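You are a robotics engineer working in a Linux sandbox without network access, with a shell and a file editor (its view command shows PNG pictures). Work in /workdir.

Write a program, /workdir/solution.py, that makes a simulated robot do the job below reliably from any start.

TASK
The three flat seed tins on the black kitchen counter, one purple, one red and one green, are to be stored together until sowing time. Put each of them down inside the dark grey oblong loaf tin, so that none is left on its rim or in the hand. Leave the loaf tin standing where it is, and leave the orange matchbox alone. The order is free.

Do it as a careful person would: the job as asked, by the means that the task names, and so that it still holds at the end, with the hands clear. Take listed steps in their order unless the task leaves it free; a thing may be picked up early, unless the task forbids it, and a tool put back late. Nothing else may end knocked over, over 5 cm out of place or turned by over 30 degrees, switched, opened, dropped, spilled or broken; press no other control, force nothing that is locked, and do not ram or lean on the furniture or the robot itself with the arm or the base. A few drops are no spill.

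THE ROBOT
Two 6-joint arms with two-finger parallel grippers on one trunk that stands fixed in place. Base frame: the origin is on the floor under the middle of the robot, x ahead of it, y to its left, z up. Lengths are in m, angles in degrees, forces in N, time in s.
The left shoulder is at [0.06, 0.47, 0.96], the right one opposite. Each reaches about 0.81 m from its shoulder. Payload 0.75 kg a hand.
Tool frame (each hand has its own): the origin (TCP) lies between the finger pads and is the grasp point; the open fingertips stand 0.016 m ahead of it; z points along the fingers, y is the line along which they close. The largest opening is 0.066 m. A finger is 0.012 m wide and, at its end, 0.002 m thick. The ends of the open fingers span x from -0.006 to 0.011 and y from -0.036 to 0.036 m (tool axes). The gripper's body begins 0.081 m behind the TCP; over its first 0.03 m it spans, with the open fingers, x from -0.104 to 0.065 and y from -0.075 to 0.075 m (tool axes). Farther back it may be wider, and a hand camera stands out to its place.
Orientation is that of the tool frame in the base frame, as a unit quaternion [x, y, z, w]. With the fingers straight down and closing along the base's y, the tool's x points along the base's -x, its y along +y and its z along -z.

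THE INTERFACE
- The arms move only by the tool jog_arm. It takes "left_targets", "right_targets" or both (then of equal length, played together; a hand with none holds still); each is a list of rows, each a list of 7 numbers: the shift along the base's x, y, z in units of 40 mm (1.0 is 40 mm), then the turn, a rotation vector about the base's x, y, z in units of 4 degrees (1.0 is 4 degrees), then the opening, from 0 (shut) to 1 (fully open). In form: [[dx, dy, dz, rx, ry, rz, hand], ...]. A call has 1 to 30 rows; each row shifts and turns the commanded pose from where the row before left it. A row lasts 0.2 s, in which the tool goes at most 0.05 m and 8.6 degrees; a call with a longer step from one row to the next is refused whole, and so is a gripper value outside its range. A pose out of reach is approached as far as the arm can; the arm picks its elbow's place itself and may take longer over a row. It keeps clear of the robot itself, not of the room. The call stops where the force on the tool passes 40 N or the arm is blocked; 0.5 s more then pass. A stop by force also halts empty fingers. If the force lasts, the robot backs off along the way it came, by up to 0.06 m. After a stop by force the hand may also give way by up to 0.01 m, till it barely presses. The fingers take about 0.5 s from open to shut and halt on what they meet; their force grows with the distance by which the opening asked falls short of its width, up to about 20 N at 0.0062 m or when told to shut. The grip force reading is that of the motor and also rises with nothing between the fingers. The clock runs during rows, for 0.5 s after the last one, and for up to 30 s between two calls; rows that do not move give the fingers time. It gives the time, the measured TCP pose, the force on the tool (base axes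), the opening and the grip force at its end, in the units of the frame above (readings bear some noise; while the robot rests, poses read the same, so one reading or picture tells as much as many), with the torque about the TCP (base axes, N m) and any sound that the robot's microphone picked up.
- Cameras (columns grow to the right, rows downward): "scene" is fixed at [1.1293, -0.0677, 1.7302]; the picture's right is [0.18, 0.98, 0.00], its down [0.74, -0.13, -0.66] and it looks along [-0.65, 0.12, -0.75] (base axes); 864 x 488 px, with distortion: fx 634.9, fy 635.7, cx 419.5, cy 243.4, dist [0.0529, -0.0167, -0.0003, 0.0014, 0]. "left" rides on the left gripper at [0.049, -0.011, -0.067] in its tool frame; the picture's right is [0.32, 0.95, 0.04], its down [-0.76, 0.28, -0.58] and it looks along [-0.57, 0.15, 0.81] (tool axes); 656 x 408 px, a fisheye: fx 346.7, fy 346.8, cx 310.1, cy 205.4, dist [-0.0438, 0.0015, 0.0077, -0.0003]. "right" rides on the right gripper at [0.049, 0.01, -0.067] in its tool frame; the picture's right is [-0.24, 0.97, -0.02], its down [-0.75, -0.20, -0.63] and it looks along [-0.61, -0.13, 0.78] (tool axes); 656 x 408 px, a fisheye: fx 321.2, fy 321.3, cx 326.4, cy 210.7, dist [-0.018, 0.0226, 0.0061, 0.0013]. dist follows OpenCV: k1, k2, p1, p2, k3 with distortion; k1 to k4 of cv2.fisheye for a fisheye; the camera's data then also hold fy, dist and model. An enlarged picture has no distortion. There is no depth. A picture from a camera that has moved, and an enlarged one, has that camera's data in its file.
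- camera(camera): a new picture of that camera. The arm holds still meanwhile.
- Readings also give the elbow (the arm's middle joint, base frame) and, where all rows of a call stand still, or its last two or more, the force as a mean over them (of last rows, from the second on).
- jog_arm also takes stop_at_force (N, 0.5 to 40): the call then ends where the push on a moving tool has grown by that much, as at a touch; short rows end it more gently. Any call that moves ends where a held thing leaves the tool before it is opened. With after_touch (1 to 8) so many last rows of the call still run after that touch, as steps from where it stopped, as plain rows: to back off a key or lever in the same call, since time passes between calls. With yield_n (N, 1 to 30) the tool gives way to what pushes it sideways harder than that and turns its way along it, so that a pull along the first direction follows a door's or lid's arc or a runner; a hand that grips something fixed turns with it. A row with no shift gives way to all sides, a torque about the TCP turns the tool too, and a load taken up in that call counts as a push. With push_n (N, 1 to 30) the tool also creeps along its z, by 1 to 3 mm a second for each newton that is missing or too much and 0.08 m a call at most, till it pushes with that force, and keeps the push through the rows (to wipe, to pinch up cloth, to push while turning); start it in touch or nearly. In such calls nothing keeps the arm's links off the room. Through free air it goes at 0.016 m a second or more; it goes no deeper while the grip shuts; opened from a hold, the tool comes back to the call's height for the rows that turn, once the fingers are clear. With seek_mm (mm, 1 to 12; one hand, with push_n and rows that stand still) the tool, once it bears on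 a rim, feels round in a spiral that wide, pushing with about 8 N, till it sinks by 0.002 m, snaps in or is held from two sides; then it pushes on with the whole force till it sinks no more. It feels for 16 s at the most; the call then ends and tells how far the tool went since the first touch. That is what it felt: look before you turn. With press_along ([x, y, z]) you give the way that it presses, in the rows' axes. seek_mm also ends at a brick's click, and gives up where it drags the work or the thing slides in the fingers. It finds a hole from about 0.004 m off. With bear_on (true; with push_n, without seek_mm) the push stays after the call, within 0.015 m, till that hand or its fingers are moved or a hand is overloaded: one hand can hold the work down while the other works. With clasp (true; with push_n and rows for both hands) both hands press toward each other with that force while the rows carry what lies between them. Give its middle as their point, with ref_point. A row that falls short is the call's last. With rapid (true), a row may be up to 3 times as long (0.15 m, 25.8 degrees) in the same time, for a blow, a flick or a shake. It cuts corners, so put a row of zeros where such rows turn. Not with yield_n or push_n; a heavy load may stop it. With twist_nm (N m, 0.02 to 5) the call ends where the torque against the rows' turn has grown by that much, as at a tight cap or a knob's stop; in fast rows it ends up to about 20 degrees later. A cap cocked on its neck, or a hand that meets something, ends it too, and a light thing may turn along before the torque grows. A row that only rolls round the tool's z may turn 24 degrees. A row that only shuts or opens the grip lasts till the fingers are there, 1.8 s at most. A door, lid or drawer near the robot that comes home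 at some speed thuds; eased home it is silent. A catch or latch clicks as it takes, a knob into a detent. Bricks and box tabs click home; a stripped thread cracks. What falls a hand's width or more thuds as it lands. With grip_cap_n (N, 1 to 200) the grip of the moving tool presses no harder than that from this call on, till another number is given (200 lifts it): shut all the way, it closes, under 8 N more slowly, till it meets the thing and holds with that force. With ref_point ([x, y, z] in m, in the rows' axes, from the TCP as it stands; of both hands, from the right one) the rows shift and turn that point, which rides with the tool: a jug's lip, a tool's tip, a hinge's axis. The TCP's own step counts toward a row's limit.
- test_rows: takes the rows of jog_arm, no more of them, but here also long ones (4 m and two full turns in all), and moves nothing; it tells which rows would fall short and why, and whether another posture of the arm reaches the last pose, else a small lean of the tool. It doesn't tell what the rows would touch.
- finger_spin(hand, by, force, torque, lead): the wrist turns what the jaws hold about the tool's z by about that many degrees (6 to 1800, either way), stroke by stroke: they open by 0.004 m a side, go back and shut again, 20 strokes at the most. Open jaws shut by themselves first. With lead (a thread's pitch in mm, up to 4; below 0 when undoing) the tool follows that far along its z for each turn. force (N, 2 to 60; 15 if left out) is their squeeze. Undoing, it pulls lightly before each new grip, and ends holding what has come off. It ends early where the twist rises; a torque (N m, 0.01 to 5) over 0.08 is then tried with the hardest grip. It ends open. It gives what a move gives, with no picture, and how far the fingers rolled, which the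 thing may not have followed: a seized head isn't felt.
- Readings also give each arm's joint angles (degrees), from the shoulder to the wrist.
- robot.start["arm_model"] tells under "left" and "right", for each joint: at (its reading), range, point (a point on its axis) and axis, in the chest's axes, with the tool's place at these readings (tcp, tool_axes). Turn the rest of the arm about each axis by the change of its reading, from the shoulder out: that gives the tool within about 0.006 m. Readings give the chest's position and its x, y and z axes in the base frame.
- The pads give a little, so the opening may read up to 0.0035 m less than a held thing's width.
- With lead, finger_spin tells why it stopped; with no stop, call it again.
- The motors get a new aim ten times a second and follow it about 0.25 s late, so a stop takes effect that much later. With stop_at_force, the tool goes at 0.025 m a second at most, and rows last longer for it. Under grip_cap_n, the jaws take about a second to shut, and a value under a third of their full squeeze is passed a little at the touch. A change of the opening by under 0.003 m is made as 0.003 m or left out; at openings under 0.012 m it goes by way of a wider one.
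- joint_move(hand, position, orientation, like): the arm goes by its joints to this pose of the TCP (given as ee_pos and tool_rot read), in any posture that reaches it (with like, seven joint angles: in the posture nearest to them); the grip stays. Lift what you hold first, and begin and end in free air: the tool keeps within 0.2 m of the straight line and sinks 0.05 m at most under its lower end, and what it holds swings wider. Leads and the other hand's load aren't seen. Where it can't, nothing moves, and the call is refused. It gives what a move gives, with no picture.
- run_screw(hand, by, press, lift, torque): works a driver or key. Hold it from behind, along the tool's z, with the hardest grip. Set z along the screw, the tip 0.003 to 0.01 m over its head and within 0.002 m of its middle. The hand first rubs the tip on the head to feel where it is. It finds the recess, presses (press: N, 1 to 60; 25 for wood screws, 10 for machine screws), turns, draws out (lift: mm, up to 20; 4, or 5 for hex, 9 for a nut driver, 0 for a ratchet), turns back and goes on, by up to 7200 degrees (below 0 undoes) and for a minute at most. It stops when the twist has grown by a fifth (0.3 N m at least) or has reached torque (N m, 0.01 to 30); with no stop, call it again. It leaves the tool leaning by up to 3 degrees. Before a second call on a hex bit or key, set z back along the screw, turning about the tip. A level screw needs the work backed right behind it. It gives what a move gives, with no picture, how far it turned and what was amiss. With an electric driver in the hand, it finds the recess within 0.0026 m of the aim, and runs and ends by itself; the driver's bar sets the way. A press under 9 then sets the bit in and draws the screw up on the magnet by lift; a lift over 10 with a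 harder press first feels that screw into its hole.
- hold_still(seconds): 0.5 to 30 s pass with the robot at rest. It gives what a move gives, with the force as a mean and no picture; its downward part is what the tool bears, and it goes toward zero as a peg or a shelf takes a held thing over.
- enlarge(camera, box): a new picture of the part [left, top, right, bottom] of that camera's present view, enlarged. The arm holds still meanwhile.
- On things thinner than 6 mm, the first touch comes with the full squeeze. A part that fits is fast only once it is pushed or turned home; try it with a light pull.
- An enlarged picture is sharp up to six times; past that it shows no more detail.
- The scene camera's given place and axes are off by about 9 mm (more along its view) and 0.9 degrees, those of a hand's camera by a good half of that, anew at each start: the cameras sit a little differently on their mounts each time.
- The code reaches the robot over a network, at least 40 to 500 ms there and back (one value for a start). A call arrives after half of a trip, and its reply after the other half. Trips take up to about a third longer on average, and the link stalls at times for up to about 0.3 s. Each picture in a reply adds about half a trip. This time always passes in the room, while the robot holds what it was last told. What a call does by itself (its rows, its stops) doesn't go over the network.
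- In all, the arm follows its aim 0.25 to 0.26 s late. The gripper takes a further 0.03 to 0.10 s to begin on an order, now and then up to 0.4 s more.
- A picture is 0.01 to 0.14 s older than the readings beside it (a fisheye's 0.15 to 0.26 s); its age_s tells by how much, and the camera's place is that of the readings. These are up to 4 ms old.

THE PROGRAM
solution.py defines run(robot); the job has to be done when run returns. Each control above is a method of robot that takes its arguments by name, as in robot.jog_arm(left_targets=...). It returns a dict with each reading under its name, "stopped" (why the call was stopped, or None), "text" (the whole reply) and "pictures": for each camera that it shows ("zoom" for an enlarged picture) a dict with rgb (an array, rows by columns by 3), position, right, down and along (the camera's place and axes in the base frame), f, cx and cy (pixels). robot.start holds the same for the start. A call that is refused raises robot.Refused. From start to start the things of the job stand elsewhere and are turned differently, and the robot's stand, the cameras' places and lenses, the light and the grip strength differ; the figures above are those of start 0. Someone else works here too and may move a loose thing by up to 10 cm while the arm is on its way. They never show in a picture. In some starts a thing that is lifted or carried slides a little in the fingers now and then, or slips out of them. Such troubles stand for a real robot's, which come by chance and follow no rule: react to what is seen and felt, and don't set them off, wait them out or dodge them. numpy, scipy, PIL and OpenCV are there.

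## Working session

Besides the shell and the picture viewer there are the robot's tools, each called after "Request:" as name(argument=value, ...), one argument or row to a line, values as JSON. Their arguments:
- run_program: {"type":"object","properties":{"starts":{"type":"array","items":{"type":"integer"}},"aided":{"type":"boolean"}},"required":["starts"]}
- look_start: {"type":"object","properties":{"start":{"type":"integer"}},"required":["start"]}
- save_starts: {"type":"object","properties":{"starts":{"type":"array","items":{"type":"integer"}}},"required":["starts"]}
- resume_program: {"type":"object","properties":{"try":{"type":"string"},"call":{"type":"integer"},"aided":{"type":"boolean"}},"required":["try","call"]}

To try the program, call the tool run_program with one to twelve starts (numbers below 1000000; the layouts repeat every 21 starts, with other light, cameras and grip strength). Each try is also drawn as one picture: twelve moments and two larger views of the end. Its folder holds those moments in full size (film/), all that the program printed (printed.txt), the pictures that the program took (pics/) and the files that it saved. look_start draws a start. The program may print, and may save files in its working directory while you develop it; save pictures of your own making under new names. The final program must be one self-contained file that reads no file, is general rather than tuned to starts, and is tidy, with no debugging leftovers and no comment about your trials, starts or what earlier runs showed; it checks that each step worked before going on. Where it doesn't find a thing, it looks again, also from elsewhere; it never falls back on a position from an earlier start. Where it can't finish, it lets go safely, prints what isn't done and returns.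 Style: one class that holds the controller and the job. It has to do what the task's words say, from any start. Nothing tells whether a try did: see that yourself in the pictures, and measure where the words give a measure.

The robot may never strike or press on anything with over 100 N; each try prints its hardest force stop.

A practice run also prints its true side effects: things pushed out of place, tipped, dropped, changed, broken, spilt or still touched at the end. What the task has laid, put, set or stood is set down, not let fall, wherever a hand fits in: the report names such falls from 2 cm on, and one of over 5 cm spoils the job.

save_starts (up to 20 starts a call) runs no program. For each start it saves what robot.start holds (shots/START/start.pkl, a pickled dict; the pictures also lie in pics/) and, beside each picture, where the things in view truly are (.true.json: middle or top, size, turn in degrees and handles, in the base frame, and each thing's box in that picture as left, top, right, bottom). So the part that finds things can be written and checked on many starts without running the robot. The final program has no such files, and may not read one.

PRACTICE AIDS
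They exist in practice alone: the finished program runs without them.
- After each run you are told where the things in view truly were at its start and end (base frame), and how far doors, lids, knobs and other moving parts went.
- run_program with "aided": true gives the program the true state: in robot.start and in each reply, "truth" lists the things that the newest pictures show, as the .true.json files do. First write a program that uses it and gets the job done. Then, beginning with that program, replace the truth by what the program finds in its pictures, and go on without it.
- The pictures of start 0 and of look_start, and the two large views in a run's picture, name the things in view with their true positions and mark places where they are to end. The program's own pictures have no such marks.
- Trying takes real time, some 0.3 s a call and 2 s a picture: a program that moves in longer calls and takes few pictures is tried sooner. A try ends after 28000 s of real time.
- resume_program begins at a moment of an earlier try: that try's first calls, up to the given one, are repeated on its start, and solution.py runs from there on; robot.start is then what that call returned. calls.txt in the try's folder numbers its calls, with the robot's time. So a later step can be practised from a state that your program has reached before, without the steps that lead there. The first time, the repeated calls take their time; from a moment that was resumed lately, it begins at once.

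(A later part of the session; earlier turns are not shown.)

```bash
cd /workdir && cat src/p1_geometry.py src/p2_vision.py
```

```text
"""Put the purple, red and green seed tins down inside the loaf tin.

The arms' readings and the cameras' given places are too rough for fingers that
open only a few millimetres wider than a tin. So one Gaussian belief holds their
errors together with the places and sizes of the things, and every picture refines
it. Grips and set-downs are searched over a height map of that belief.
Lengths are in m and angles in radians; poses are 4 x 4 matrices, and most functions
also take whole stacks of them.
"""
from types import SimpleNamespace

import cv2
import numpy as np
from numpy.linalg import inv, norm
from scipy import ndimage
from scipy.spatial import ConvexHull
from scipy.spatial.transform import Rotation

MM, DEG = 0.001, np.pi / 180
UP = np.array([0.0, 0.0, 1.0])

# The arms. Joints: waist, upper arm from the vertical, elbow bend, three at the wrist.
HANDS = ("left", "right")
SHOULDER = {"left": np.array([0.06, 0.47, 0.96]), "right": np.array([0.06, -0.47, 0.96])}
UPPER_ARM, FOREARM, WRIST_TO_TCP = 0.30585, 0.3, 0.19974
EASY_REACH, FULL_REACH = 0.572, 0.601
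PARKED = np.array([0.24, 0.0, 0.2])
JOINT_STOPS = np.array([[-170, -90, 10, -173, 4, -173], [170, 80.5, 163, 173, 125, 173]]) * DEG
JOINT_COMFORT = np.array([[-120, -60, 18, -110, 18, -160], [120, 77, 150, 110, 119, 160]]) * DEG
JOINT_MIDDLE = np.array([0.0, 0.6, 0.7, 0.0, 1.6, 0.0])
JOINT_FRICTION = np.array([0.16, 1.05, 0.45, 0.2, 0.17, 0.18]) * DEG

# The gripper. A finger's sections: z, least x, most x, inner y, outer y (beyond half the gap).
FULL_GAP, SLIDING_GAP = 0.066, 0.026
FINGER = np.array([[16, 0.24, 10.15, -0.37, 1.48], [-30, -15.97, 19.2, 4.1, 21.65],
                   [-35, -19, 27, 4.5, 26], [-46, -26, 33, 6, 27], [-68, -26, 33, 7, 27]]) * MM
PINCH = np.array([5.0, 0.0, 10.0]) * MM
PITCHES = np.array([-38, -28, -15, 0, 15, 28, 40]) * DEG

# The things. Hues: middle and tolerance in degrees; the band is the brown one on the purple tin.
TINS = ("purple", "red", "green")
HUES = {"purple": (263, 32), "red": (-2, 17), "green": (138, 36), "orange": (29, 14), "band": (348, 62)}
TIN_EDGE = 5.5 * MM
RIM_HALF, RIM_CORNER, WALL_INSET, LOAF_FLOOR = 4 * MM, 13.5 * MM, 18 * MM, 4.3 * MM

# What is estimated, each with its mean and standard deviation before anything is seen.
# A size is given as width, length over width, height; a tin's pose as x, y, z and
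# turns about z, x and y in the frame of whatever holds it.
UNKNOWNS = {
    "scene": (np.zeros(6), [10 * MM] * 3 + [0.7 * DEG] * 3),
    "counter": ([0.91], [12 * MM]),
    "tin size": ([0.055, 1.364, 0.018], [3 * MM, 0.015, 0.8 * MM]),
    "loaf size": ([0.13, 1.923, 0.07], [7 * MM, 0.015, 3 * MM]),
    "loaf": ([0.5, 0.0, 0.0], [0.3, 0.3, 1.0]),
    **{name: (np.zeros(6), np.ones(6)) for name in TINS},
    **{(hand, part): prior for hand in HANDS for part, prior in {
        "zeros": (np.zeros(6), np.array([1.5, 1.0, 1.0, 3.5, 2.5, 4.0]) * DEG),
        "gains": (np.full(6, -0.008), np.full(6, 0.012)),
        "base": (np.zeros(3), np.full(3, 7 * MM)),
        "tool": (np.array([-1.3, 0.0, -1.5]) * MM, np.full(3, 2 * MM)),
        "play": (np.zeros(6), np.array([1.2 * MM] * 3 + [0.35 * DEG] * 3)),
        "mount": (np.zeros(6), [4.5 * MM] * 3 + [0.35 * DEG] * 3)}.items()},
}
SLOT = {name: slice(end - len(mean), end) for (name, (mean, _)), end in
        zip(UNKNOWNS.items(), np.cumsum([len(mean) for mean, _ in UNKNOWNS.values()]))}


# ---------------------------------------------------------------- geometry

def unit(vectors):
    return vectors / np.maximum(norm(vectors, axis=-1, keepdims=True), 1e-12)


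def shift(by):
    result = np.tile(np.eye(4), np.shape(by)[:-1] + (1, 1))
    result[..., :3, 3] = by
    return result


def turn(axis, angle):
    """The pose that turns about the axis "x", "y" or "z"."""
    i, j = {"x": (1, 2), "y": (2, 0), "z": (0, 1)}[axis]
    result = np.tile(np.eye(4), np.shape(angle) + (1, 1))
    result[..., i, i] = result[..., j, j] = np.cos(angle)
    result[..., j, i], result[..., i, j] = np.sin(angle), -np.sin(angle)
    return result


def make_pose(axes, place):
    result = shift(np.broadcast_to(place, axes.shape[:-1]))
    result[..., :3, :3] = axes
    return result


def nudge(six):
    """The pose of a shift and a rotation vector."""
    return make_pose(Rotation.from_rotvec(six[..., 3:]).as_matrix(), six[..., :3])


def origin(pose):
    return pose[..., :3, 3]


def transform(pose, points):
    return points @ pose[..., :3, :3].swapaxes(-1, -2) + pose[..., None, :3, 3]


def turn_between(first, second):
    return Rotation.from_matrix(second[:3, :3] @ first[:3, :3].T).as_rotvec()


def lattice(low, high, counts):
    return np.stack(np.meshgrid(*map(np.linspace, low, high, counts)), -1).reshape(-1, 3)


def outside_rim(points, size):
    """How far points (in the loaf tin's frame) lie outside the middle line of its rim."""
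    beyond = abs(points[..., :2]) - (size[:2] / 2 - RIM_HALF - RIM_CORNER)
    return norm(np.maximum(beyond, 0), axis=-1) + np.minimum(beyond.max(-1), 0) - RIM_CORNER


def rim_line(size):
    """Points all round the middle line of the rim, in the loaf tin's frame."""
    quarter = ([(1, t, 1, 0) for t in np.linspace(0.04, 0.96, 13)]
               + [(1, 1, np.cos(a), np.sin(a)) for a in np.array([15, 45, 75]) * DEG]
               + [(t, 1, 0, 1) for t in np.linspace(0.92, 0.08, 7)])
    half = np.r_[quarter, np.array(quarter[::-1]) * [-1, 1, -1, 1]]
    ring = np.r_[half, -half]
    flat = ring[:, :2] * (size[..., None, :2] / 2 - RIM_HALF - RIM_CORNER) + ring[:, 2:] * RIM_CORNER
    return np.concatenate([flat, np.zeros_like(flat[..., :1]) + size[..., None, 2:]], -1)


def miss_distance(eye, rays, size):
    """By how much rays from the pose eye (in a tin's frame) miss the tin; negative if they hit."""
    edges = np.array([[1, 0, 0], [0, 1, 0], [0, 0, 1], [1, 1, 0], [1, -1, 0],
                      [1, 0, 1], [1, 0, -1], [0, 1, 1], [0, 1, -1]], float)
    normals = unit(np.cross((rays @ eye[..., :3, :3].swapaxes(-1, -2))[..., None, :], edges))
    reach = abs(normals) @ (size / 2 - TIN_EDGE)[..., None, :, None]
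    return (abs(normals @ origin(eye)[..., None, :, None]) - reach).max((-1, -2)) - TIN_EDGE


def box_top(pose, size, ground):
    """The height of a box's upper side over the points ground (z = 0); 0 beside it."""
    local, upward = transform(inv(pose), ground), pose[2, :3] + 1e-9
    middle, half = -local / upward, size / 2 / abs(upward)
    top, bottom = (middle + half).min(-1), (middle - half).max(-1)
    return np.where(top > bottom, top, 0)


def finger_corners(gap):
    """The corners of the fingers' sections in the tool frame, by finger, section and corner."""
    one = np.stack([FINGER[:, [x, y, 0]] for x, y in ((2, 4), (2, 3), (1, 3), (1, 4))], 1)
    one = one + [0, gap / 2, 0]
    return np.stack([one, one * [1, -1, 1]])


def gripper_points(gap, lens):
    """Points that cover the fingers, their rail, the bracket and the camera at lens."""
    corners = finger_corners(gap)
    parts = [np.linspace(corners[:, k], corners[:, k + 1], count, endpoint=False).reshape(-1, 3)
             for k, count in enumerate((11, 1, 2, 4))]
    parts.append(lattice([-0.02, -0.075, -0.068], [0.03, 0.075, -0.068], (2, 15, 1)))
    parts.append(lattice([-0.104, -0.024, -0.09], [-0.08, 0.024, -0.083], (3, 4, 1)))
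    parts.append(lens + lattice([-0.006, -0.012, -0.012], [0.018, 0.012, 0.004], (2, 3, 2)))
    return np.concatenate(parts)


def tin_points(size):
    half = size / 2 - [1 * MM, 1 * MM, 0]
    return lattice(-half, half, (4, 6, 2))


def tin_surface(size):
    """Points on a tin's rounded edges, enough to draw its outline."""
    core = lattice(TIN_EDGE - size / 2, size / 2 - TIN_EDGE, (4, 5, 2))
    return (core[:, None] + TIN_EDGE * unit(lattice([-1] * 3, [1] * 3, (3, 3, 3)))).reshape(-1, 3)


def forward(hand, joints):
    """The tool's pose at these joint angles."""
    waist, shoulder, elbow, roll, bend, spin = np.moveaxis(joints, -1, 0)
    return (shift(SHOULDER[hand]) @ turn("z", waist) @ turn("y", shoulder) @ shift(UPPER_ARM * UP)
            @ turn("y", elbow) @ shift(FOREARM * UP)
            @ turn("z", roll) @ turn("y", bend) @ turn("z", spin) @ shift(WRIST_TO_TCP * UP))


def inverse(hand, tool):
    """The joint angles for a tool pose; the elbow's bend is negative beyond reach."""
    x, y, z = np.moveaxis(origin(tool) - WRIST_TO_TCP * tool[..., :3, 2] - SHOULDER[hand], -1, 0)
    cosine = (x * x + y * y + z * z - UPPER_ARM ** 2 - FOREARM ** 2) / (2 * UPPER_ARM * FOREARM)
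    waist, elbow = np.arctan2(y, x), np.arccos(np.clip(cosine, -1, 1))
    shoulder = (np.arctan2(np.hypot(x, y), z)
                - np.arctan2(FOREARM * np.sin(elbow), UPPER_ARM + FOREARM * np.cos(elbow)))
    wrist = turn("y", -shoulder - elbow) @ turn("z", -waist) @ tool
    return np.stack([waist, shoulder, elbow - 2 * np.maximum(cosine - 1, 0),
                     np.arctan2(wrist[..., 1, 2], wrist[..., 0, 2]),
                     np.arccos(np.clip(wrist[..., 2, 2], -1, 1)),
                     np.arctan2(wrist[..., 2, 1], -wrist[..., 2, 0])], -1)


def lean_to_reach(hand, tool, reach):
    """The pose leant about its TCP just so far that the wrist is within reach of the shoulder."""
    out, along = origin(tool) - SHOULDER[hand], tool[..., :3, 2]
    far = norm(out, axis=-1, keepdims=True)
    allowed = (far ** 2 + WRIST_TO_TCP ** 2 - reach ** 2) / (2 * far * WRIST_TO_TCP)
    present = (along * out).sum(-1, keepdims=True) / far
    excess = np.maximum(np.arccos(np.clip(present, -1, 1)) - np.arccos(np.clip(allowed, -1, 1)), 0)
    lean = Rotation.from_rotvec(unit(np.cross(along, out)) * excess).as_matrix()
    return make_pose(lean @ tool[..., :3, :3], origin(tool))


def sag(joints):
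    """How far the commands have to lead the joints to bear the arm's weight."""
    upper, fore = np.sin(joints[1]), np.sin(joints[1] + joints[2])
    return np.array([0, -1.3 * upper - 0.6 * fore, -0.45, 0, 0, 0]) * DEG


# ---------------------------------------------------------------- searching and estimating

def search(cost, low, high, count=4000):
    """The cheapest row of numbers between low and high, and its cost, by breeding random rows."""
    random = np.random.default_rng(0)
    low, high = np.array(low, float), np.array(high, float)
    pool = random.uniform(low, high, (count, len(low)))
    costs = cost(pool)
    for generation, parents in enumerate((80, 60, 40, 25, 15, 10, 5, 3)):
        best = np.argsort(costs)[:parents]
        young = pool[random.choice(best, count // 4)]
        young = np.clip(random.normal(young, (high - low) * 0.08 * 0.64 ** generation), low, high)
        pool, costs = np.r_[pool[best], young], np.r_[costs[best], cost(young)]
    return pool[costs.argmin()], costs.min()


def restarted(belief, name, mean, deviation):
    """The belief with one unknown begun anew."""
    result, slot = SimpleNamespace(mean=belief.mean.copy(), cov=belief.cov.copy()), SLOT[name]
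    result.mean[slot], result.cov[slot], result.cov[:, slot] = mean, 0, 0
    result.cov[slot, slot] = np.diag(np.square(deviation))
    return result


def loosened(belief, name, deviation, keep=1.0):
    """The belief after one unknown has faded to the share keep and drifted by chance."""
    scale, slot = np.ones(len(belief.mean)), SLOT[name]
    scale[slot] = keep
    result = SimpleNamespace(mean=belief.mean * scale, cov=belief.cov * np.outer(scale, scale))
    result.cov[slot, slot] += np.diag(np.square(deviation))
    return result


def updated(belief, residuals):
    """The belief after a measurement with outliers, with what is left of the residuals (misses)
    and how unlikely the change was (surprise). residuals(states) are in standard deviations."""
    root, count = np.linalg.cholesky(belief.cov), len(belief.mean)
    change, probes, scale = np.zeros(count), np.r_[np.zeros((1, count)), 1e-4 * root.T], None
    for _ in range(25):
        values = residuals(belief.mean + root @ change + probes)
        misses, slopes = values[0], (values[1:] - values[0]) / 1e-4
        scale = max(0.5, np.percentile(abs(misses), 80) if scale is None else 0.55 * scale)
        weighted = slopes / (1 + (misses / scale) ** 2) / max(1.0, scale) ** 2
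        information = np.eye(count) + weighted @ slopes.T
        step = np.linalg.solve(information, -change - weighted @ misses)
        change += step
        if scale == 0.5 and step @ information @ step < 0.02:
            break
    mean, cov = belief.mean + root @ change, root @ np.linalg.solve(information, root.T)
    return SimpleNamespace(mean=mean, cov=(cov + cov.T) / 2, misses=residuals(mean),
                           surprise=change @ change)


# ---------------------------------------------------------------- pictures

def given_pose(picture):
    return make_pose(np.c_[picture["right"], picture["down"], picture["along"]], picture["position"])


def project(picture, points):
    """The pixels of points in the camera's frame."""
    x, y, z = np.moveaxis(points, -1, 0)
    k = picture.get("dist")
    if picture.get("model") == "fisheye":
        radius = np.maximum(np.hypot(x, y), 1e-9)
        angle = np.minimum(np.arctan2(radius, z), 1.6)
        scale = angle * np.polyval([*k[::-1], 1], angle ** 2) / radius
        x, y = x * scale, y * scale
    else:
        x, y = x / np.maximum(z, 1e-3), y / np.maximum(z, 1e-3)
        if k is not None:
            r2 = np.minimum(x * x + y * y, 1.5)
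            scale = np.polyval([k[4], k[1], k[0], 1], r2)
            x, y = (x * scale + 2 * k[2] * x * y + k[3] * (r2 + 2 * x * x),
                    y * scale + 2 * k[3] * x * y + k[2] * (r2 + 2 * y * y))
    return np.stack([picture["f"] * x + picture["cx"],
                     picture.get("fy", picture["f"]) * y + picture["cy"]], -1)


def rays_of(picture, pixels):
    """The unit rays of pixels in the camera's frame."""
    flat = (pixels - [picture["cx"], picture["cy"]]) / picture["f"]
    for _ in range(8):
        radius = norm(flat, axis=1, keepdims=True)
        if picture.get("model") == "fisheye":
            rays = np.c_[flat * np.sinc(radius / np.pi), np.cos(radius)]
        else:
            rays = np.c_[flat, np.ones(len(flat))]
        flat = flat + (pixels - project(picture, rays)) / picture["f"]
    return unit(rays)


def on_level(eye, rays, height):
    """Where rays from the pose eye meet a level plane."""
    rays = rays @ eye[:3, :3].T
    return origin(eye) + rays * (height - eye[2, 3]) / np.minimum(rays[:, 2:], -0.02)


def sample(image, pixels):
    pixels = np.clip(pixels, -9, 9999).astype(np.float32)
    values = cv2.remap(image, pixels.reshape(-1, pixels.shape[-2], 2), None, cv2.INTER_LINEAR,
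                       borderMode=cv2.BORDER_REPLICATE)
    return values.reshape(pixels.shape[:-1] + image.shape[2:])


def hull_of(pixels):
    return cv2.convexHull(np.clip(pixels.reshape(-1, 2), -9999, 9999).astype(np.float32))[:, 0].astype(float)


def paint_hull(image, pixels, value=1):
    cv2.fillConvexPoly(image, np.round(hull_of(pixels)).astype(np.int32), value)


def white_balanced(picture):
    rgb = picture["rgb"].astype(np.float32) / 255
    some = rgb[::4, ::4].reshape(-1, 3)
    top = some.max(1)
    grey = some[(top > 0.06) & (top < 0.9) & (np.ptp(some, axis=1) < 0.3 * top)]
    cast = np.median(grey / grey.mean(1, keepdims=True), 0) if len(grey) else 1
    return cv2.GaussianBlur(rgb / cast, (0, 0), 0.8)


def cleaned(mask, closing):
    mask = cv2.morphologyEx(mask.astype(np.uint8), cv2.MORPH_OPEN, np.ones((2, 2)))
    return cv2.morphologyEx(mask, cv2.MORPH_CLOSE, np.ones((closing, closing)))


def colour_patches(rgb, colour):
    """How much of a colour each pixel has, and the convex hulls of its patches with their stripes."""
    hue, saturation, value = cv2.split(cv2.cvtColor(rgb, cv2.COLOR_RGB2HSV))

    def within(name, more=0):
        return abs((hue - HUES[name][0] + 180) % 360 - 180) < HUES[name][1] + more

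    akin = within(colour, 8)
    if colour == "purple":
        akin |= within("band") & ~(within("red", -4) & (saturation > 0.42))
    tint, paleness = saturation * value * akin, (1 - saturation) * value
    core = cleaned(within(colour) & (saturation > 0.17) & (tint > 0.065), 5)
    count, labels, boxes, _ = cv2.connectedComponentsWithStats(core)
    hulls, taken = [], np.zeros(core.shape, np.uint8)
    for label in sorted(range(1, count), key=lambda k: -boxes[k, 4]):
        left, top, width, height, area = boxes[label]
        if area < 100:
            break
        size = np.sqrt(area)
        pad = int(0.3 * size) + 3
        part = slice(max(top - pad, 0), top + height + pad), slice(max(left - pad, 0), left + width + pad)
        patch, pale = labels[part] == label, paleness[part]
        level = np.percentile(tint[part][patch], 70)
        away = cv2.distanceTransform((~patch).astype(np.uint8), cv2.DIST_L2, 3) / size
        around = (away > 0.15) & (away < 0.3)
        if level < 0.085 or not around.any() or taken[part][patch].mean() > 0.5:
            continue
        faintest = max(0.045, (0.33 if colour == "red" else 0.22) * level)
        whole = (away < 0.25) & (tint[part] > faintest) & (saturation[part] > 0.17)
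        white = np.percentile(pale[away < 0.1], 99.5)
        dull = max(np.percentile(pale[around], 70), np.median(pale[patch]))
        if colour != "purple" and white > dull + 0.15:
            whole |= (pale > (white + dull) / 2) & (away < 0.13)
        pieces = cv2.connectedComponents(cleaned(whole, 2 * int(0.05 * size) + 3))[1]
        votes = np.bincount(pieces[patch & (pieces > 0)], minlength=1)
        if votes.any():
            hulls.append(hull_of(np.argwhere(pieces == votes.argmax())[:, ::-1] + [part[1].start, part[0].start]))
            paint_hull(taken, hulls[-1])
    return tint, hulls


def sharp_outline(rgb, tint, hull, spacing):
    """Points round a hull, each moved onto the outermost edge near it that has the tint behind it."""
    ring = np.r_[hull, hull[:1]]
    arc = np.r_[0, np.cumsum(norm(np.diff(ring, axis=0), axis=1))]
    at = np.linspace(0, arc[-1], int(np.clip(arc[-1] / spacing, 8, 90)), endpoint=False)
    pixels = np.c_[np.interp(at, arc, ring[:, 0]), np.interp(at, arc, ring[:, 1])]
    along = unit(np.roll(pixels, -1, 0) - np.roll(pixels, 1, 0))
    outward = along[:, ::-1] * [1, -1]
    reach = 3.5 + 0.5 * spacing
    steps = np.arange(-reach, reach, 0.25)
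    lines = np.stack([(pixels + k * along)[:, None] + steps[:, None] * outward[:, None] for k in range(-2, 3)])
    change = ndimage.gaussian_filter1d(sample(rgb, lines).mean(0), 2, axis=1, order=1) * 4
    fading = ndimage.gaussian_filter1d(sample(tint, lines).mean(0), 2, axis=1, order=1) * -4
    contrast = 0.5 * norm(change, axis=2)
    edge = fading + np.where(change.sum(2) < 0, contrast, np.minimum(contrast, 1.5 * fading))
    behind = sample(tint, pixels[:, None] - np.linspace(0, 3 * spacing, 12)[:, None] * outward[:, None]).max(1)
    peaks = (edge > np.roll(edge, 1, 1)) & (edge >= np.roll(edge, -1, 1)) & (behind[:, None] > 0.05)
    peaks &= edge > np.maximum(0.3 * edge.max(1, keepdims=True), 0.04 * np.percentile(behind, 70))
    peaks[:, :2] = peaks[:, -2:] = False
    return (pixels + steps[::-1][peaks[:, ::-1].argmax(1), None] * outward)[peaks.any(1)]


def edge_field(picture):
    """Each pixel's edge as a vector at twice the gradient's angle, of a length below 1."""
    smooth = cv2.GaussianBlur(picture["rgb"].astype(np.float32), (0, 0), 1.2)
    gx, gy = cv2.Sobel(smooth, -1, 1, 0, scale=1 / 8), cv2.Sobel(smooth, -1, 0, 1, scale=1 / 8)
    steep = np.sqrt((gx * gx + gy * gy).mean(2))
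    field = np.stack([(gx * gx - gy * gy).mean(2), (2 * gx * gy).mean(2)], 2)
    return field / (steep * (steep + 3) + 1e-6)[..., None]


def edge_strength(field, pixels, normals):
    x, y = np.moveaxis(normals, -1, 0)
    return (sample(field, pixels) * np.stack([x * x - y * y, 2 * x * y], -1)).sum(-1)


def finger_edges(gap):
    """Points on those edges of the fingers that the hand's camera sees, and their directions."""
    points, directions = [], []
    for tip, root in finger_corners(gap)[:, :2]:
        for a, b, count in ((tip[0], root[0], 14), (tip[1], root[1], 14), (tip[2], root[2], 14),
                            (tip[1], tip[2], 6)):
            points.append(a + np.linspace(0.1, 0.85, count)[:, None] * (b - a))
            directions.append(np.tile(unit(b - a), (count, 1)))
    return np.concatenate(points), np.concatenate(directions)


def find_rim(view, eye, height, size):
    """The place (x, y, turn) of the brightest oblong ring on a level plane."""
    cell, half = 2.5 * MM, 280
    middle = np.array([0.5, 0.0, height])
    ground = lattice([-half * cell] * 2 + [0], [half * cell] * 2 + [0], (2 * half + 1,) * 2 + (1,))
    ground = ground.reshape(2 * half + 1, -1, 3) + middle
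    plan = sample(view.shade, project(view.picture, transform(inv(eye), ground)))
    plan = cv2.GaussianBlur(plan, (0, 0), 0.7)
    in_front = (abs(ground[..., 0] - 0.55) < 0.3).astype(np.float32)
    best, best_score = None, -np.inf
    for angle in np.arange(0, 180, 2.5):
        warp = cv2.getRotationMatrix2D((half, half), angle, 1)
        turned = cv2.warpAffine(plan, warp, plan.shape, borderMode=cv2.BORDER_REPLICATE)
        lines = []
        for axis, length in ((1, size[1]), (0, size[0])):
            rises = [np.tanh((turned - np.roll(turned, k, axis)) / 0.15) for k in (-3, 3)]
            ridge = 0.5 * np.minimum(*rises) + 0.25 * sum(rises)
            lines.append(ndimage.uniform_filter1d(ridge, int(0.75 * length / cell) | 1, 1 - axis))
        allowed = cv2.warpAffine(in_front, warp, plan.shape)
        for scale in np.arange(0.88, 1.13, 0.03):
            cells = np.round((scale * size[:2] / 2 - RIM_HALF) / cell).astype(int)
            sides = [np.roll(lines[k], way * cells[k], 1 - k) for k in (0, 1) for way in (-1, 1)]
            score = (sum(sides) / 8 + np.minimum.reduce(sides) / 2) * allowed
            _, top, _, spot = cv2.minMaxLoc(score)
            if top > best_score:
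                place = transform(turn("z", angle * DEG), np.r_[np.subtract(spot, half) * cell, 0][None])[0]
                best, best_score = np.r_[(place + middle)[:2], angle * DEG], top
    return best


def ridge_profiles(view, points, along, across, steps):
    """How much it looks like the rim's bright flange at each step across from each point (camera frame)."""
    shade = np.mean([sample(view.shade, project(
        view.picture, (points + k * MM * along)[:, None] + steps[:, None] * across[:, None]))
        for k in range(-3, 4)], 0)
    step = steps[1] - steps[0]
    slope = ndimage.gaussian_filter1d(shade, 0.6 * MM / step, axis=1, order=1) * MM / step
    slope /= abs(slope) + 0.04
    cells = int(0.95 * RIM_HALF / step)
    rise, drop = np.roll(slope, cells, 1), -np.roll(slope, -cells, 1)
    ridge = (np.maximum(rise, -0.3 * rise) + np.maximum(drop, -0.3 * drop)) / 2
    ridge[:, :cells] = ridge[:, -cells:] = 0
    return ridge
```

```bash
cd /workdir && cat src/p3_belief.py src/p4_motion.py
```

```text
class SeedTinJob:
    """Looks, plans and moves the arms until all three seed tins lie in the loaf tin."""

    def __init__(self, robot):
        self.robot = robot
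        means, deviations = map(np.concatenate, zip(*UNKNOWNS.values()))
        self.belief = SimpleNamespace(mean=means, cov=np.diag(deviations ** 2))
        self.holder = {}        # for each tin that is found: "counter", "loaf" or a hand
        self.loaf_found = False
        self.matchbox = None    # its outline on the counter
        self.glimpses = {}      # where the scene camera last showed each tin's colour
        self.lost_at = {}       # where each tin was when it was lost from sight
        self.firm_ground = []   # points where there is known to be counter
        self.reading = robot.start
        self.joints = {hand: inverse(hand, self.read_pose(hand)) for hand in HANDS}
        self.command = dict(self.joints)
        self.heading = {hand: np.zeros(6) for hand in HANDS}
        self.friction = {hand: JOINT_FRICTION.copy() for hand in HANDS}
        self.extra_sag = {hand: np.zeros(6) for hand in HANDS}
        self.opening = {hand: FULL_GAP for hand in HANDS}
        self.parked = set()
        pictures = robot.start["pictures"]
        self.mount = {hand: inv(self.read_pose(hand)) @ given_pose(pictures[hand]) for hand in HANDS}
        self.finger_fields = {hand: [edge_field(pictures[hand])] for hand in HANDS}

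    # ------------------------------------------------------------ what is believed

    def read_pose(self, hand):
        return make_pose(Rotation.from_quat(self.reading[f"{hand}_tool_rot"]).as_matrix(),
                         self.reading[f"{hand}_ee_pos"])

    def gap(self, hand):
        return self.reading[f"{hand}_finger_gap"]

    def value(self, name, state=None):
        return (self.belief.mean if state is None else state)[..., SLOT[name]]

    def size(self, thing, state=None):
        width, ratio, height = np.moveaxis(self.value(f"{thing} size", state), -1, 0)
        return np.stack([width, width * ratio, height], -1)

    def arm_errors(self, hand, state=None):
        """An arm's joint zeros and gains, and the error poses at its base and at its tool."""
        zeros, gains, base, tool, play = (self.value((hand, part), state)
                                          for part in ("zeros", "gains", "base", "tool", "play"))
        return zeros, gains, shift(base), shift(tool) @ nudge(play)

    def tool_at(self, hand, joints, state=None):
        """Where the tool truly is when the joints read so."""
        zeros, gains, base, tool = self.arm_errors(hand, state)
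        return base @ forward(hand, joints + zeros + gains * (joints - JOINT_MIDDLE)) @ tool

    def joints_for(self, hand, pose):
        """What the joints have to read for the tool to be truly at a pose."""
        zeros, gains, base, tool = self.arm_errors(hand)
        return (inverse(hand, inv(base) @ pose @ inv(tool)) - zeros + gains * JOINT_MIDDLE) / (1 + gains)

    def reachable(self, hand, pose, reach=FULL_REACH):
        _, _, base, tool = self.arm_errors(hand)
        return base @ lean_to_reach(hand, inv(base) @ pose @ inv(tool), reach) @ tool

    def pose(self, thing, state=None, holder=None):
        """The pose of a hand, a tin, the loaf tin's foot, or the level of flat tins on the counter."""
        if thing in HANDS:
            return self.tool_at(thing, self.joints[thing], state)
        level = self.value("counter", state) * UP
        if thing == "counter":
            return shift(level + self.size("tin", state) * UP / 2)
        own = self.value(thing, state)
        if thing == "loaf":
            return shift(level + own * [1, 1, 0]) @ turn("z", own[..., 2])
        return (self.pose(holder or self.holder[thing], state) @ shift(own[..., :3])
                @ turn("z", own[..., 3]) @ turn("x", own[..., 4]) @ turn("y", own[..., 5]))

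    def eye(self, view, state=None):
        if view.camera in HANDS:
            error = self.value((view.camera, "mount"), state)
            return self.tool_at(view.camera, view.joints, state) @ self.mount[view.camera] @ nudge(error)
        place = shift(view.picture["position"])
        return place @ nudge(self.value("scene", state)) @ inv(place) @ given_pose(view.picture)

    def hand_over(self, name, holder, pose, spread, swing):
        """From now on a tin goes with this holder; it is about at this pose."""
        local = inv(self.pose(holder)) @ pose
        angles = [np.arctan2(-local[0, 1], local[1, 1]), np.arcsin(np.clip(local[2, 1], -1, 1)),
                  np.arctan2(-local[2, 0], local[2, 2])]
        self.holder[name] = holder
        self.belief = restarted(self.belief, name, np.r_[origin(local), angles],
                                np.r_[np.ones(3) * spread, np.ones(3) * swing])

    def is_inside(self, name):
        if name not in self.holder:
            return False
        local, size = inv(self.pose("loaf")) @ self.pose(name), self.size("loaf")
        corners = transform(local, tin_points(self.size("tin")))
        return outside_rim(corners, size).max() < 0 and local[2, 3] < size[2] - 8 * MM

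    # ------------------------------------------------------------ looking

    def take_view(self, camera, zoom_on=None):
        """A new picture, made ready for measuring; the scene's may be enlarged round a point."""
        if zoom_on is None:
            picture = self.robot.camera(camera=camera)["pictures"][camera]
        else:
            whole = self.robot.start["pictures"][camera]
            point = transform(inv(self.eye(SimpleNamespace(camera=camera, picture=whole))), zoom_on[None])[0]
            last = np.subtract(whole["rgb"].shape[1::-1], 1)
            half = np.minimum(np.array([0.3, 0.17]) * whole["f"] / point[2], last / 2)
            middle = np.clip(project(whole, point), half, last - half)
            box = [int(edge) for edge in np.r_[middle - half, middle + half]]
            picture = self.robot.enlarge(camera=camera, box=box)["pictures"]["zoom"]
        view = SimpleNamespace(camera=camera, picture=picture, rgb=white_balanced(picture),
                               shade=np.log(picture["rgb"].mean(2, dtype=np.float32) + 8),
                               coarse=camera == "scene" and zoom_on is None)
        view.colours = {name: colour_patches(view.rgb, name) for name in TINS + ("orange",)}
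        if camera in HANDS:
            view.joints = self.joints[camera] = inverse(camera, given_pose(picture) @ inv(self.mount[camera]))
            if camera in self.finger_fields and self.opening[camera] == FULL_GAP:
                self.calibrate_mount(view)
        return view

    def pixels(self, view, pose, points):
        return project(view.picture, transform(inv(self.eye(view)) @ pose, points))

    def hidden(self, view, thing):
        """A mask of the picture's border and of whatever may be in front of a thing."""
        mask = np.pad(np.zeros(np.subtract(view.shade.shape, 2), np.uint8), 1, constant_values=1)
        for hand in HANDS if view.camera == "scene" else [view.camera]:
            for finger in finger_corners(self.gap(hand))[..., :3, :]:
                for near, far in zip(finger, finger[1:]):
                    paint_hull(mask, self.pixels(view, self.pose(hand), np.linspace(near, far, 6)))
            if view.camera == "scene":
                body = lattice([-0.07, -0.06, -0.25], [0.04, 0.06, -0.07], (2, 2, 2))
                paint_hull(mask, self.pixels(view, self.pose(hand), body))
        top = self.pose(thing)[2, 3] + (self.size("loaf")[2] if thing == "loaf" else 5 * MM)
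        for name in self.holder:
            if self.pose(name)[2, 3] > top:
                paint_hull(mask, self.pixels(view, self.pose(name), tin_surface(self.size("tin"))))
        if thing != "loaf" and self.holder.get(thing) not in HANDS:
            rim = rim_line(self.size("loaf") + np.array([[2.4], [-2.4]]) * [RIM_HALF, RIM_HALF, 0])
            cv2.fillPoly(mask, np.round(self.pixels(view, self.pose("loaf"), rim)).astype(np.int32), 1)
        return cv2.dilate(mask, np.ones((7, 7) if view.coarse else (11, 11)))

    def calibrate_mount(self, view):
        """Finds how a hand's camera truly sits, from where it sees the edges of the fingers."""
        hand, picture = view.camera, view.picture
        self.finger_fields[hand].append(edge_field(picture))
        field = np.mean(self.finger_fields[hand], 0)
        points, directions = finger_edges(self.gap(hand))

        def pixels(error, places=points):
            return project(picture, transform(inv(self.mount[hand] @ nudge(error)), places))

        normals = unit(pixels(np.zeros(6), points + 1e-4 * directions) - pixels(np.zeros(6)))[:, ::-1] * [1, -1]
        blurred, bound = cv2.GaussianBlur(field, (0, 0), 2.5), np.r_[[18 * MM] * 3, 0, 0, 0]
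        error, _ = search(lambda rows: -edge_strength(blurred, pixels(rows), normals).mean(1), -bound, bound, 12000)
        for reach in (8, 4, 3):
            steps = np.arange(-reach, reach, 0.2)
            lines = pixels(error)[:, None] + steps[:, None] * normals[:, None]
            strength = ndimage.gaussian_filter1d(edge_strength(field, lines, normals[:, None]), 4, axis=1)
            found, clear = lines[np.arange(len(lines)), strength.argmax(1)], strength.max(1) > 0.15
            fit = updated(self.belief, lambda state: clear * (
                (pixels(self.value((hand, "mount"), state)) - found) * normals).sum(-1) / 1.5)
            error = self.value((hand, "mount"), fit.mean)
        if np.mean(clear & (abs(fit.misses) < 1)) > 0.5:
            self.belief = fit
            del self.finger_fields[hand]

    def fit_rim(self, view, belief):
        """The belief with the rim fitted to the picture, and the share of the rim that supports it."""

        def rim(state):
            return transform(inv(self.eye(view, state)) @ self.pose("loaf", state),
                             rim_line(self.size("loaf", state)))

        points = rim(belief.mean)
        along = unit(np.roll(points, -1, 0) - np.roll(points, 1, 0))
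        across, sideways = unit(np.cross(along, self.eye(view)[2, :3])), unit(np.cross(along, points))
        facing, pixels = (across * sideways).sum(1), project(view.picture, points)
        shown = (sample(self.hidden(view, "loaf"), pixels) == 0) & (abs(facing) > 0.35)
        shown &= np.ptp(sample(view.rgb, pixels), axis=1) < 0.12
        if shown.sum() < 24:
            return SimpleNamespace(support=0.0)
        root = np.linalg.cholesky(belief.cov)
        slopes = ((rim(belief.mean + 1e-4 * root.T) - points) * sideways).sum(-1)[:, shown] / facing[shown] / 1e-4
        points, along, across = points[shown], along[shown], across[shown]
        _, spread, modes = np.linalg.svd(slopes, full_matrices=False)
        modes, step = spread[:8, None] * modes[:8], 0.3 * MM
        half = int(min(3.5 * norm(modes, axis=0).max() + 9 * MM, 0.09) / step)
        steps, each = np.arange(-half, half + 1) * step, np.arange(len(points))
        ridge = ridge_profiles(view, points, along, across, steps)
        blurred = ndimage.gaussian_filter1d(ridge, 3, axis=1)

        def cost(rows):
            cells = np.clip(np.round(rows @ modes / step).astype(int) + half, 0, 2 * half)
            return 0.003 * (rows ** 2).sum(1) - blurred[each, cells].mean(1)

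        offsets = search(cost, [-3.5] * 8, [3.5] * 8, 12000)[0] @ modes
        ridge = ridge * (abs(steps - offsets[:, None]) < 2.5 * MM)
        clear = ridge.max(1) > 0.2
        planes = unit(np.cross(along, points + steps[ridge.argmax(1), None] * across))
        noise = np.hypot(1.5 * MM, 1.5 * norm(points, axis=1) / view.picture["f"])
        fit = updated(belief, lambda state: clear * (rim(state)[..., shown, :] * planes).sum(-1) / noise)
        fit.support = np.mean(clear & (abs(fit.misses) < 0.7)) * (fit.surprise < 35)
        return fit

    def see_loaf(self, view):
        """Measures the loaf tin; the scene camera also looks for it elsewhere. Tells whether it was seen."""
        fit = SimpleNamespace(support=0.0)
        if self.loaf_found:
            fit = self.fit_rim(view, loosened(self.belief, "loaf", [0.3 * MM, 0.3 * MM, 0.1 * DEG]))
        if (view.camera == "scene" or not self.loaf_found) and fit.support < 0.9:
            size = self.size("loaf")
            place = find_rim(view, self.eye(view), self.value("counter")[0] + size[2], size)
            place[2] += np.pi * np.round((self.value("loaf")[2] - place[2]) / np.pi)
            anew = self.fit_rim(view, restarted(self.belief, "loaf", place, [0.02, 0.02, 3 * DEG]))
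            if anew.support > fit.support + 0.08:
                fit = anew
        if fit.support < 0.62:
            return False
        self.belief, self.loaf_found = fit, True
        return True

    def patches(self, view, colour):
        """The patches of a colour round the loaf tin, with their outlines and areas if on the counter."""
        found = []
        for hull in view.colours[colour][1]:
            ground = on_level(self.eye(view), rays_of(view.picture, hull), self.pose("counter")[2, 3])
            middle, area = ground.mean(0), cv2.contourArea(ground[:, :2].astype(np.float32))
            if norm(middle - origin(self.pose("loaf"))) < 0.55 and middle[0] > 0.2 and 0.0003 < area < 0.03:
                found.append(SimpleNamespace(hull=hull, ground=ground, middle=middle, area=area))
        return found

    def outline(self, view, name, hull, middle):
        """The rays to those parts of a tin's outline that lie near a hull and that nothing hides."""
        spacing = 3.4 * MM * view.picture["f"] / norm(middle - origin(self.eye(view)))
        pixels = sharp_outline(view.rgb, view.colours[name][0], hull, spacing)
        if len(pixels):
            pixels = pixels[sample(self.hidden(view, name if name in self.holder else "counter"), pixels) == 0]
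        return rays_of(view.picture, pixels)

    def outlines(self, view, name):
        """The outlines of the largest patches that may be this tin."""
        if self.holder.get(name) in HANDS:
            return [self.outline(view, name, hull, origin(self.pose(name))) for hull in view.colours[name][1][:2]]
        return [self.outline(view, name, patch.hull, patch.middle) for patch in self.patches(view, name)[:4]]

    def fit_tin(self, view, name, rays, belief, holder):
        """The belief with a tin fitted to an outline, and the share of the outline that agrees."""
        far = norm(origin(self.eye(view)) - origin(self.pose(name, belief.mean, holder)))
        noise = np.hypot(0.7 * MM, 1.6 * far / view.picture["f"])
        fit = updated(belief, lambda state: miss_distance(
            inv(self.pose(name, state, holder)) @ self.eye(view, state), rays, self.size("tin", state)) / noise)
        fit.agreement = np.mean(1 / (1 + fit.misses ** 4)) - np.mean(fit.misses > 3)
        return fit

    def see_tin(self, view, name):
        """Measures a tin near where it is believed to be. Tells whether it was there."""
        holder, pose = self.holder[name], self.pose(name)
        expected = hull_of(self.pixels(view, pose, tin_surface(self.size("tin"))))
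        outlines = self.outlines(view, name) + [self.outline(view, name, expected, origin(pose))]
        drifts = [[0.2, 0.2, 0, 0.3, 0, 0]] + {"loaf": [[6, 6, 4, 8, 8, 8]], view.camera: [[7, 1, 7, 4, 20, 4]]}.get(holder, [])
        for drift in drifts:
            belief = loosened(self.belief, name, np.multiply(drift, [MM] * 3 + [DEG] * 3))
            fits = [self.fit_tin(view, name, rays, belief, holder) for rays in outlines if len(rays) >= 20]
            fits = [fit for fit in fits if fit.agreement > 0.65 and fit.surprise < 25]
            if fits:
                self.belief = max(fits, key=lambda fit: fit.agreement * len(fit.misses))
                return True
        return False

    def find_tin(self, view, name):
        """Takes a tin to be where an outline shows it: flat on the counter or, failing that, anyhow."""
        flat = [(0, 0, 0, [0.1, 0.1, 0.1 * MM, 1, 0.1 * DEG, 0.1 * DEG])]
        anyhow = [(rise, tip, roll, [0.1, 0.1, 0.03, 1, 0.3, 0.3])
                  for rise, tip, roll in ((0.03, 0, 0), (0.02, 0, np.pi / 2), (0.03, 1.5, 0))]
        tries = [(flat, 45 if name in self.holder else 30, 0.6 if view.coarse else 0.75)]
        outlines = self.outlines(view, name)
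        for ways, fewest, needed in tries if view.coarse else tries + [(anyhow, 40, 0.85)]:
            fits = []
            for rays in (rays for rays in outlines if len(rays) >= fewest):
                for rise, tip, roll, deviation in ways:
                    spot = on_level(self.eye(view), rays.mean(0)[None], self.pose("counter")[2, 3] + rise)[0]
                    for yaw in np.arange(4) * np.pi / 4:
                        anew = restarted(self.belief, name, [*spot[:2], rise, yaw, tip, roll], deviation)
                        fits.append(self.fit_tin(view, name, rays, anew, "counter"))
            fits = [fit for fit in fits if fit.agreement - 0.004 * fit.surprise > needed]
            if fits:
                self.belief = max(fits, key=lambda fit: fit.agreement * len(fit.misses) - 0.3 * fit.surprise)
                if len(self.belief.misses) < 55:
                    self.belief = loosened(self.belief, name, [8 * MM, 8 * MM, 0, 15 * DEG, 0, 0])
                self.holder[name] = "counter"
                if self.is_inside(name):
                    self.hand_over(name, "loaf", self.pose(name), 5 * MM, 8 * DEG)
                elif ways is flat:
                    self.firm_ground.extend(transform(self.pose(name), tin_points(self.size("tin"))))
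                return True
        return False

    def see_matchbox(self, view):
        """Keeps the outline of the most vivid orange patch that is about as large as a matchbox."""
        boxes = [patch for patch in self.patches(view, "orange") if 0.002 < patch.area < 0.014]
        if boxes:
            self.matchbox = max(boxes, key=lambda box: np.ptp(sample(view.rgb, box.hull.mean(0)[None]))).ground

    def look(self, camera, zoom_on=None):
        """Takes a picture and brings the belief up to date. Gives the things that it shows."""
        view, seen = self.take_view(camera, zoom_on), set()
        if camera == "scene" and self.see_loaf(view):
            seen.add("loaf")
        nearest_first = sorted(self.holder, key=lambda name: norm(origin(self.pose(name)) - origin(self.eye(view))))
        seen.update([name for name in nearest_first if self.see_tin(view, name)])
        if camera != "scene" and self.see_loaf(view):
            seen.add("loaf")
        loose = [name for name in TINS if name not in seen and self.holder.get(name) not in HANDS]
        seen.update([name for name in loose if self.find_tin(view, name)])
        if view.coarse:
            self.see_matchbox(view)
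            self.glimpses = {name: [patch.middle for patch in self.patches(view, name) if patch.area < 0.009]
                             for name in TINS}
        return seen

    # ------------------------------------------------------------ moving

    def take_reading(self, hand, reply):
        """Notes where an arm has got to."""
        self.reading = reply
        joints = inverse(hand, self.read_pose(hand))
        keep = 0.95 * np.exp(-norm(joints - self.joints[hand]) / 0.7)
        drift = UNKNOWNS[hand, "play"][1] * np.sqrt(1 - keep ** 2)
        self.belief = loosened(self.belief, (hand, "play"), drift, keep)
        self.joints[hand] = joints

    def lead(self, hand, joints):
        """How far the commands have to be ahead of the joints, against weight and friction."""
        return sag(joints) + self.extra_sag[hand] + self.friction[hand] * self.heading[hand]

    def send(self, hand, commands):
        """Plays joint commands as rows of jog_arm. Tells whether they all ran."""
        rows, before = [], self.command[hand]
        for command in commands:
            for count in range(1, 200):
                poses = forward(hand, np.linspace(before, command, count + 1))
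                steps = np.array([np.r_[(origin(b) - origin(a)) / 0.04, turn_between(a, b) / (4 * DEG)]
                                  for a, b in zip(poses, poses[1:])])
                if norm(steps[:, :3], axis=1).max() < 1.15 and norm(steps[:, 3:], axis=1).max() < 2.1:
                    break
            rows += [step + [float(self.opening[hand] / FULL_GAP)] for step in steps.tolist()]
            before = command
        self.parked.discard(hand)
        for first in range(0, len(rows), 30):
            self.take_reading(hand, self.robot.jog_arm(**{f"{hand}_targets": rows[first:first + 30]}))
            if self.reading["stopped"] or "out of reach" in self.reading["text"]:
                self.take_command(hand, self.joints[hand] + sag(self.joints[hand]))
                return False
        self.command[hand] = before
        return True

    def take_command(self, hand, joints):
        """Commands a pose outright, so that later rows start from a known command."""
        self.command[hand] = np.clip(joints, *JOINT_STOPS)
        self.heading[hand] = np.zeros(6)
        pose = forward(hand, self.command[hand])
        self.take_reading(hand, self.robot.joint_move(
            hand=hand, position=origin(pose).tolist(),
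            orientation=Rotation.from_matrix(pose[:3, :3]).as_quat().tolist()))

    def trace(self, hand, poses, pace):
        """Takes the tool through poses on straight lines, pace metres a row. Tells whether it ran through."""
        path = [self.joints[hand]]
        for pose in poses:
            start, goal = origin(self.tool_at(hand, path[-1])), self.joints_for(hand, self.reachable(hand, pose))
            if abs(goal[5] - path[-1][5]) > 340 * DEG:
                goal[5] = path[-1][5]
            count = 2 + int(max(norm(origin(pose) - start) / pace, abs(goal - path[-1]).max() / (6 * DEG)))
            shares = (1 - np.cos(np.linspace(0, np.pi, count + 1)[1:, None])) / 2
            sweep = path[-1] + shares * (goal - path[-1])
            line = make_pose(self.tool_at(hand, sweep)[:, :3, :3], start + shares * (origin(pose) - start))
            change = self.joints_for(hand, self.reachable(hand, line)) - sweep
            path += list(sweep + (change + np.pi) % (2 * np.pi) - np.pi)
        commands = []
        for index, joints in enumerate(path):
            ahead = path[min(index + 2, len(path) - 1)] - joints
            self.heading[hand] = np.where(abs(ahead) > 0.08 * DEG, np.sign(ahead), self.heading[hand])
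            commands.append(joints + self.lead(hand, joints))
        if not self.send(hand, np.clip(commands, *JOINT_STOPS)):
            return False
        unexpected = self.command[hand] - self.joints[hand] - self.lead(hand, self.joints[hand])
        unexpected = np.clip(unexpected, -0.6 * DEG, 0.6 * DEG)
        self.extra_sag[hand] = np.clip(self.extra_sag[hand] + 0.4 * unexpected, -DEG, DEG)
        self.friction[hand] = np.clip(self.friction[hand] + 0.12 * unexpected * self.heading[hand],
                                      0.5 * JOINT_FRICTION, 1.8 * JOINT_FRICTION)
        return True

    def move(self, hand, pose, pace=0.025):
        """Moves to a pose. Joint friction alone can stop a stretched arm by force, so it goes on
        for as long as it gains ground and keeps its load. Tells whether it got there."""
        for _ in range(12):
            before = self.joints[hand]
            if self.trace(hand, [pose], pace):
                return True
            if abs(self.joints[hand] - before).max() < 0.4 * DEG or self.opening[hand] == 0 and not self.holds(hand):
                break
        return False

    def set_fingers(self, hand, gap, rows=3):
        self.opening[hand] = min(gap, FULL_GAP)
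        return self.send(hand, [self.command[hand]] * rows)

    def travel_height(self):
        return self.value("counter")[0] + self.size("loaf")[2] + 0.05

    def raised(self, hand, pose, by=None):
        """A pose lifted (to the travelling height, if not told), leaning rather than stretching the arm."""
        by = max(self.travel_height() - pose[2, 3], 0) if by is None else by
        reach = (UPPER_ARM + FOREARM) * np.cos(max(self.joints_for(hand, pose)[2], 0) / 2)
        return self.reachable(hand, shift(by * UP) @ pose, np.clip(reach, EASY_REACH, FULL_REACH))

    def lift(self, hand):
        pose = self.pose(hand)
        return pose[2, 3] > self.travel_height() - 8 * MM or self.move(hand, self.raised(hand, pose), 0.012)

    def travel(self, hand, pose):
        """Goes up and over everything on the counter to above a pose. Tells whether it got there."""
        return self.lift(hand) and self.move(hand, self.raised(hand, pose))

    def park(self, hand):
        if hand not in self.parked and self.travel(hand, shift(SHOULDER[hand] + PARKED) @ turn("y", np.pi)):
            self.parked.add(hand)
```

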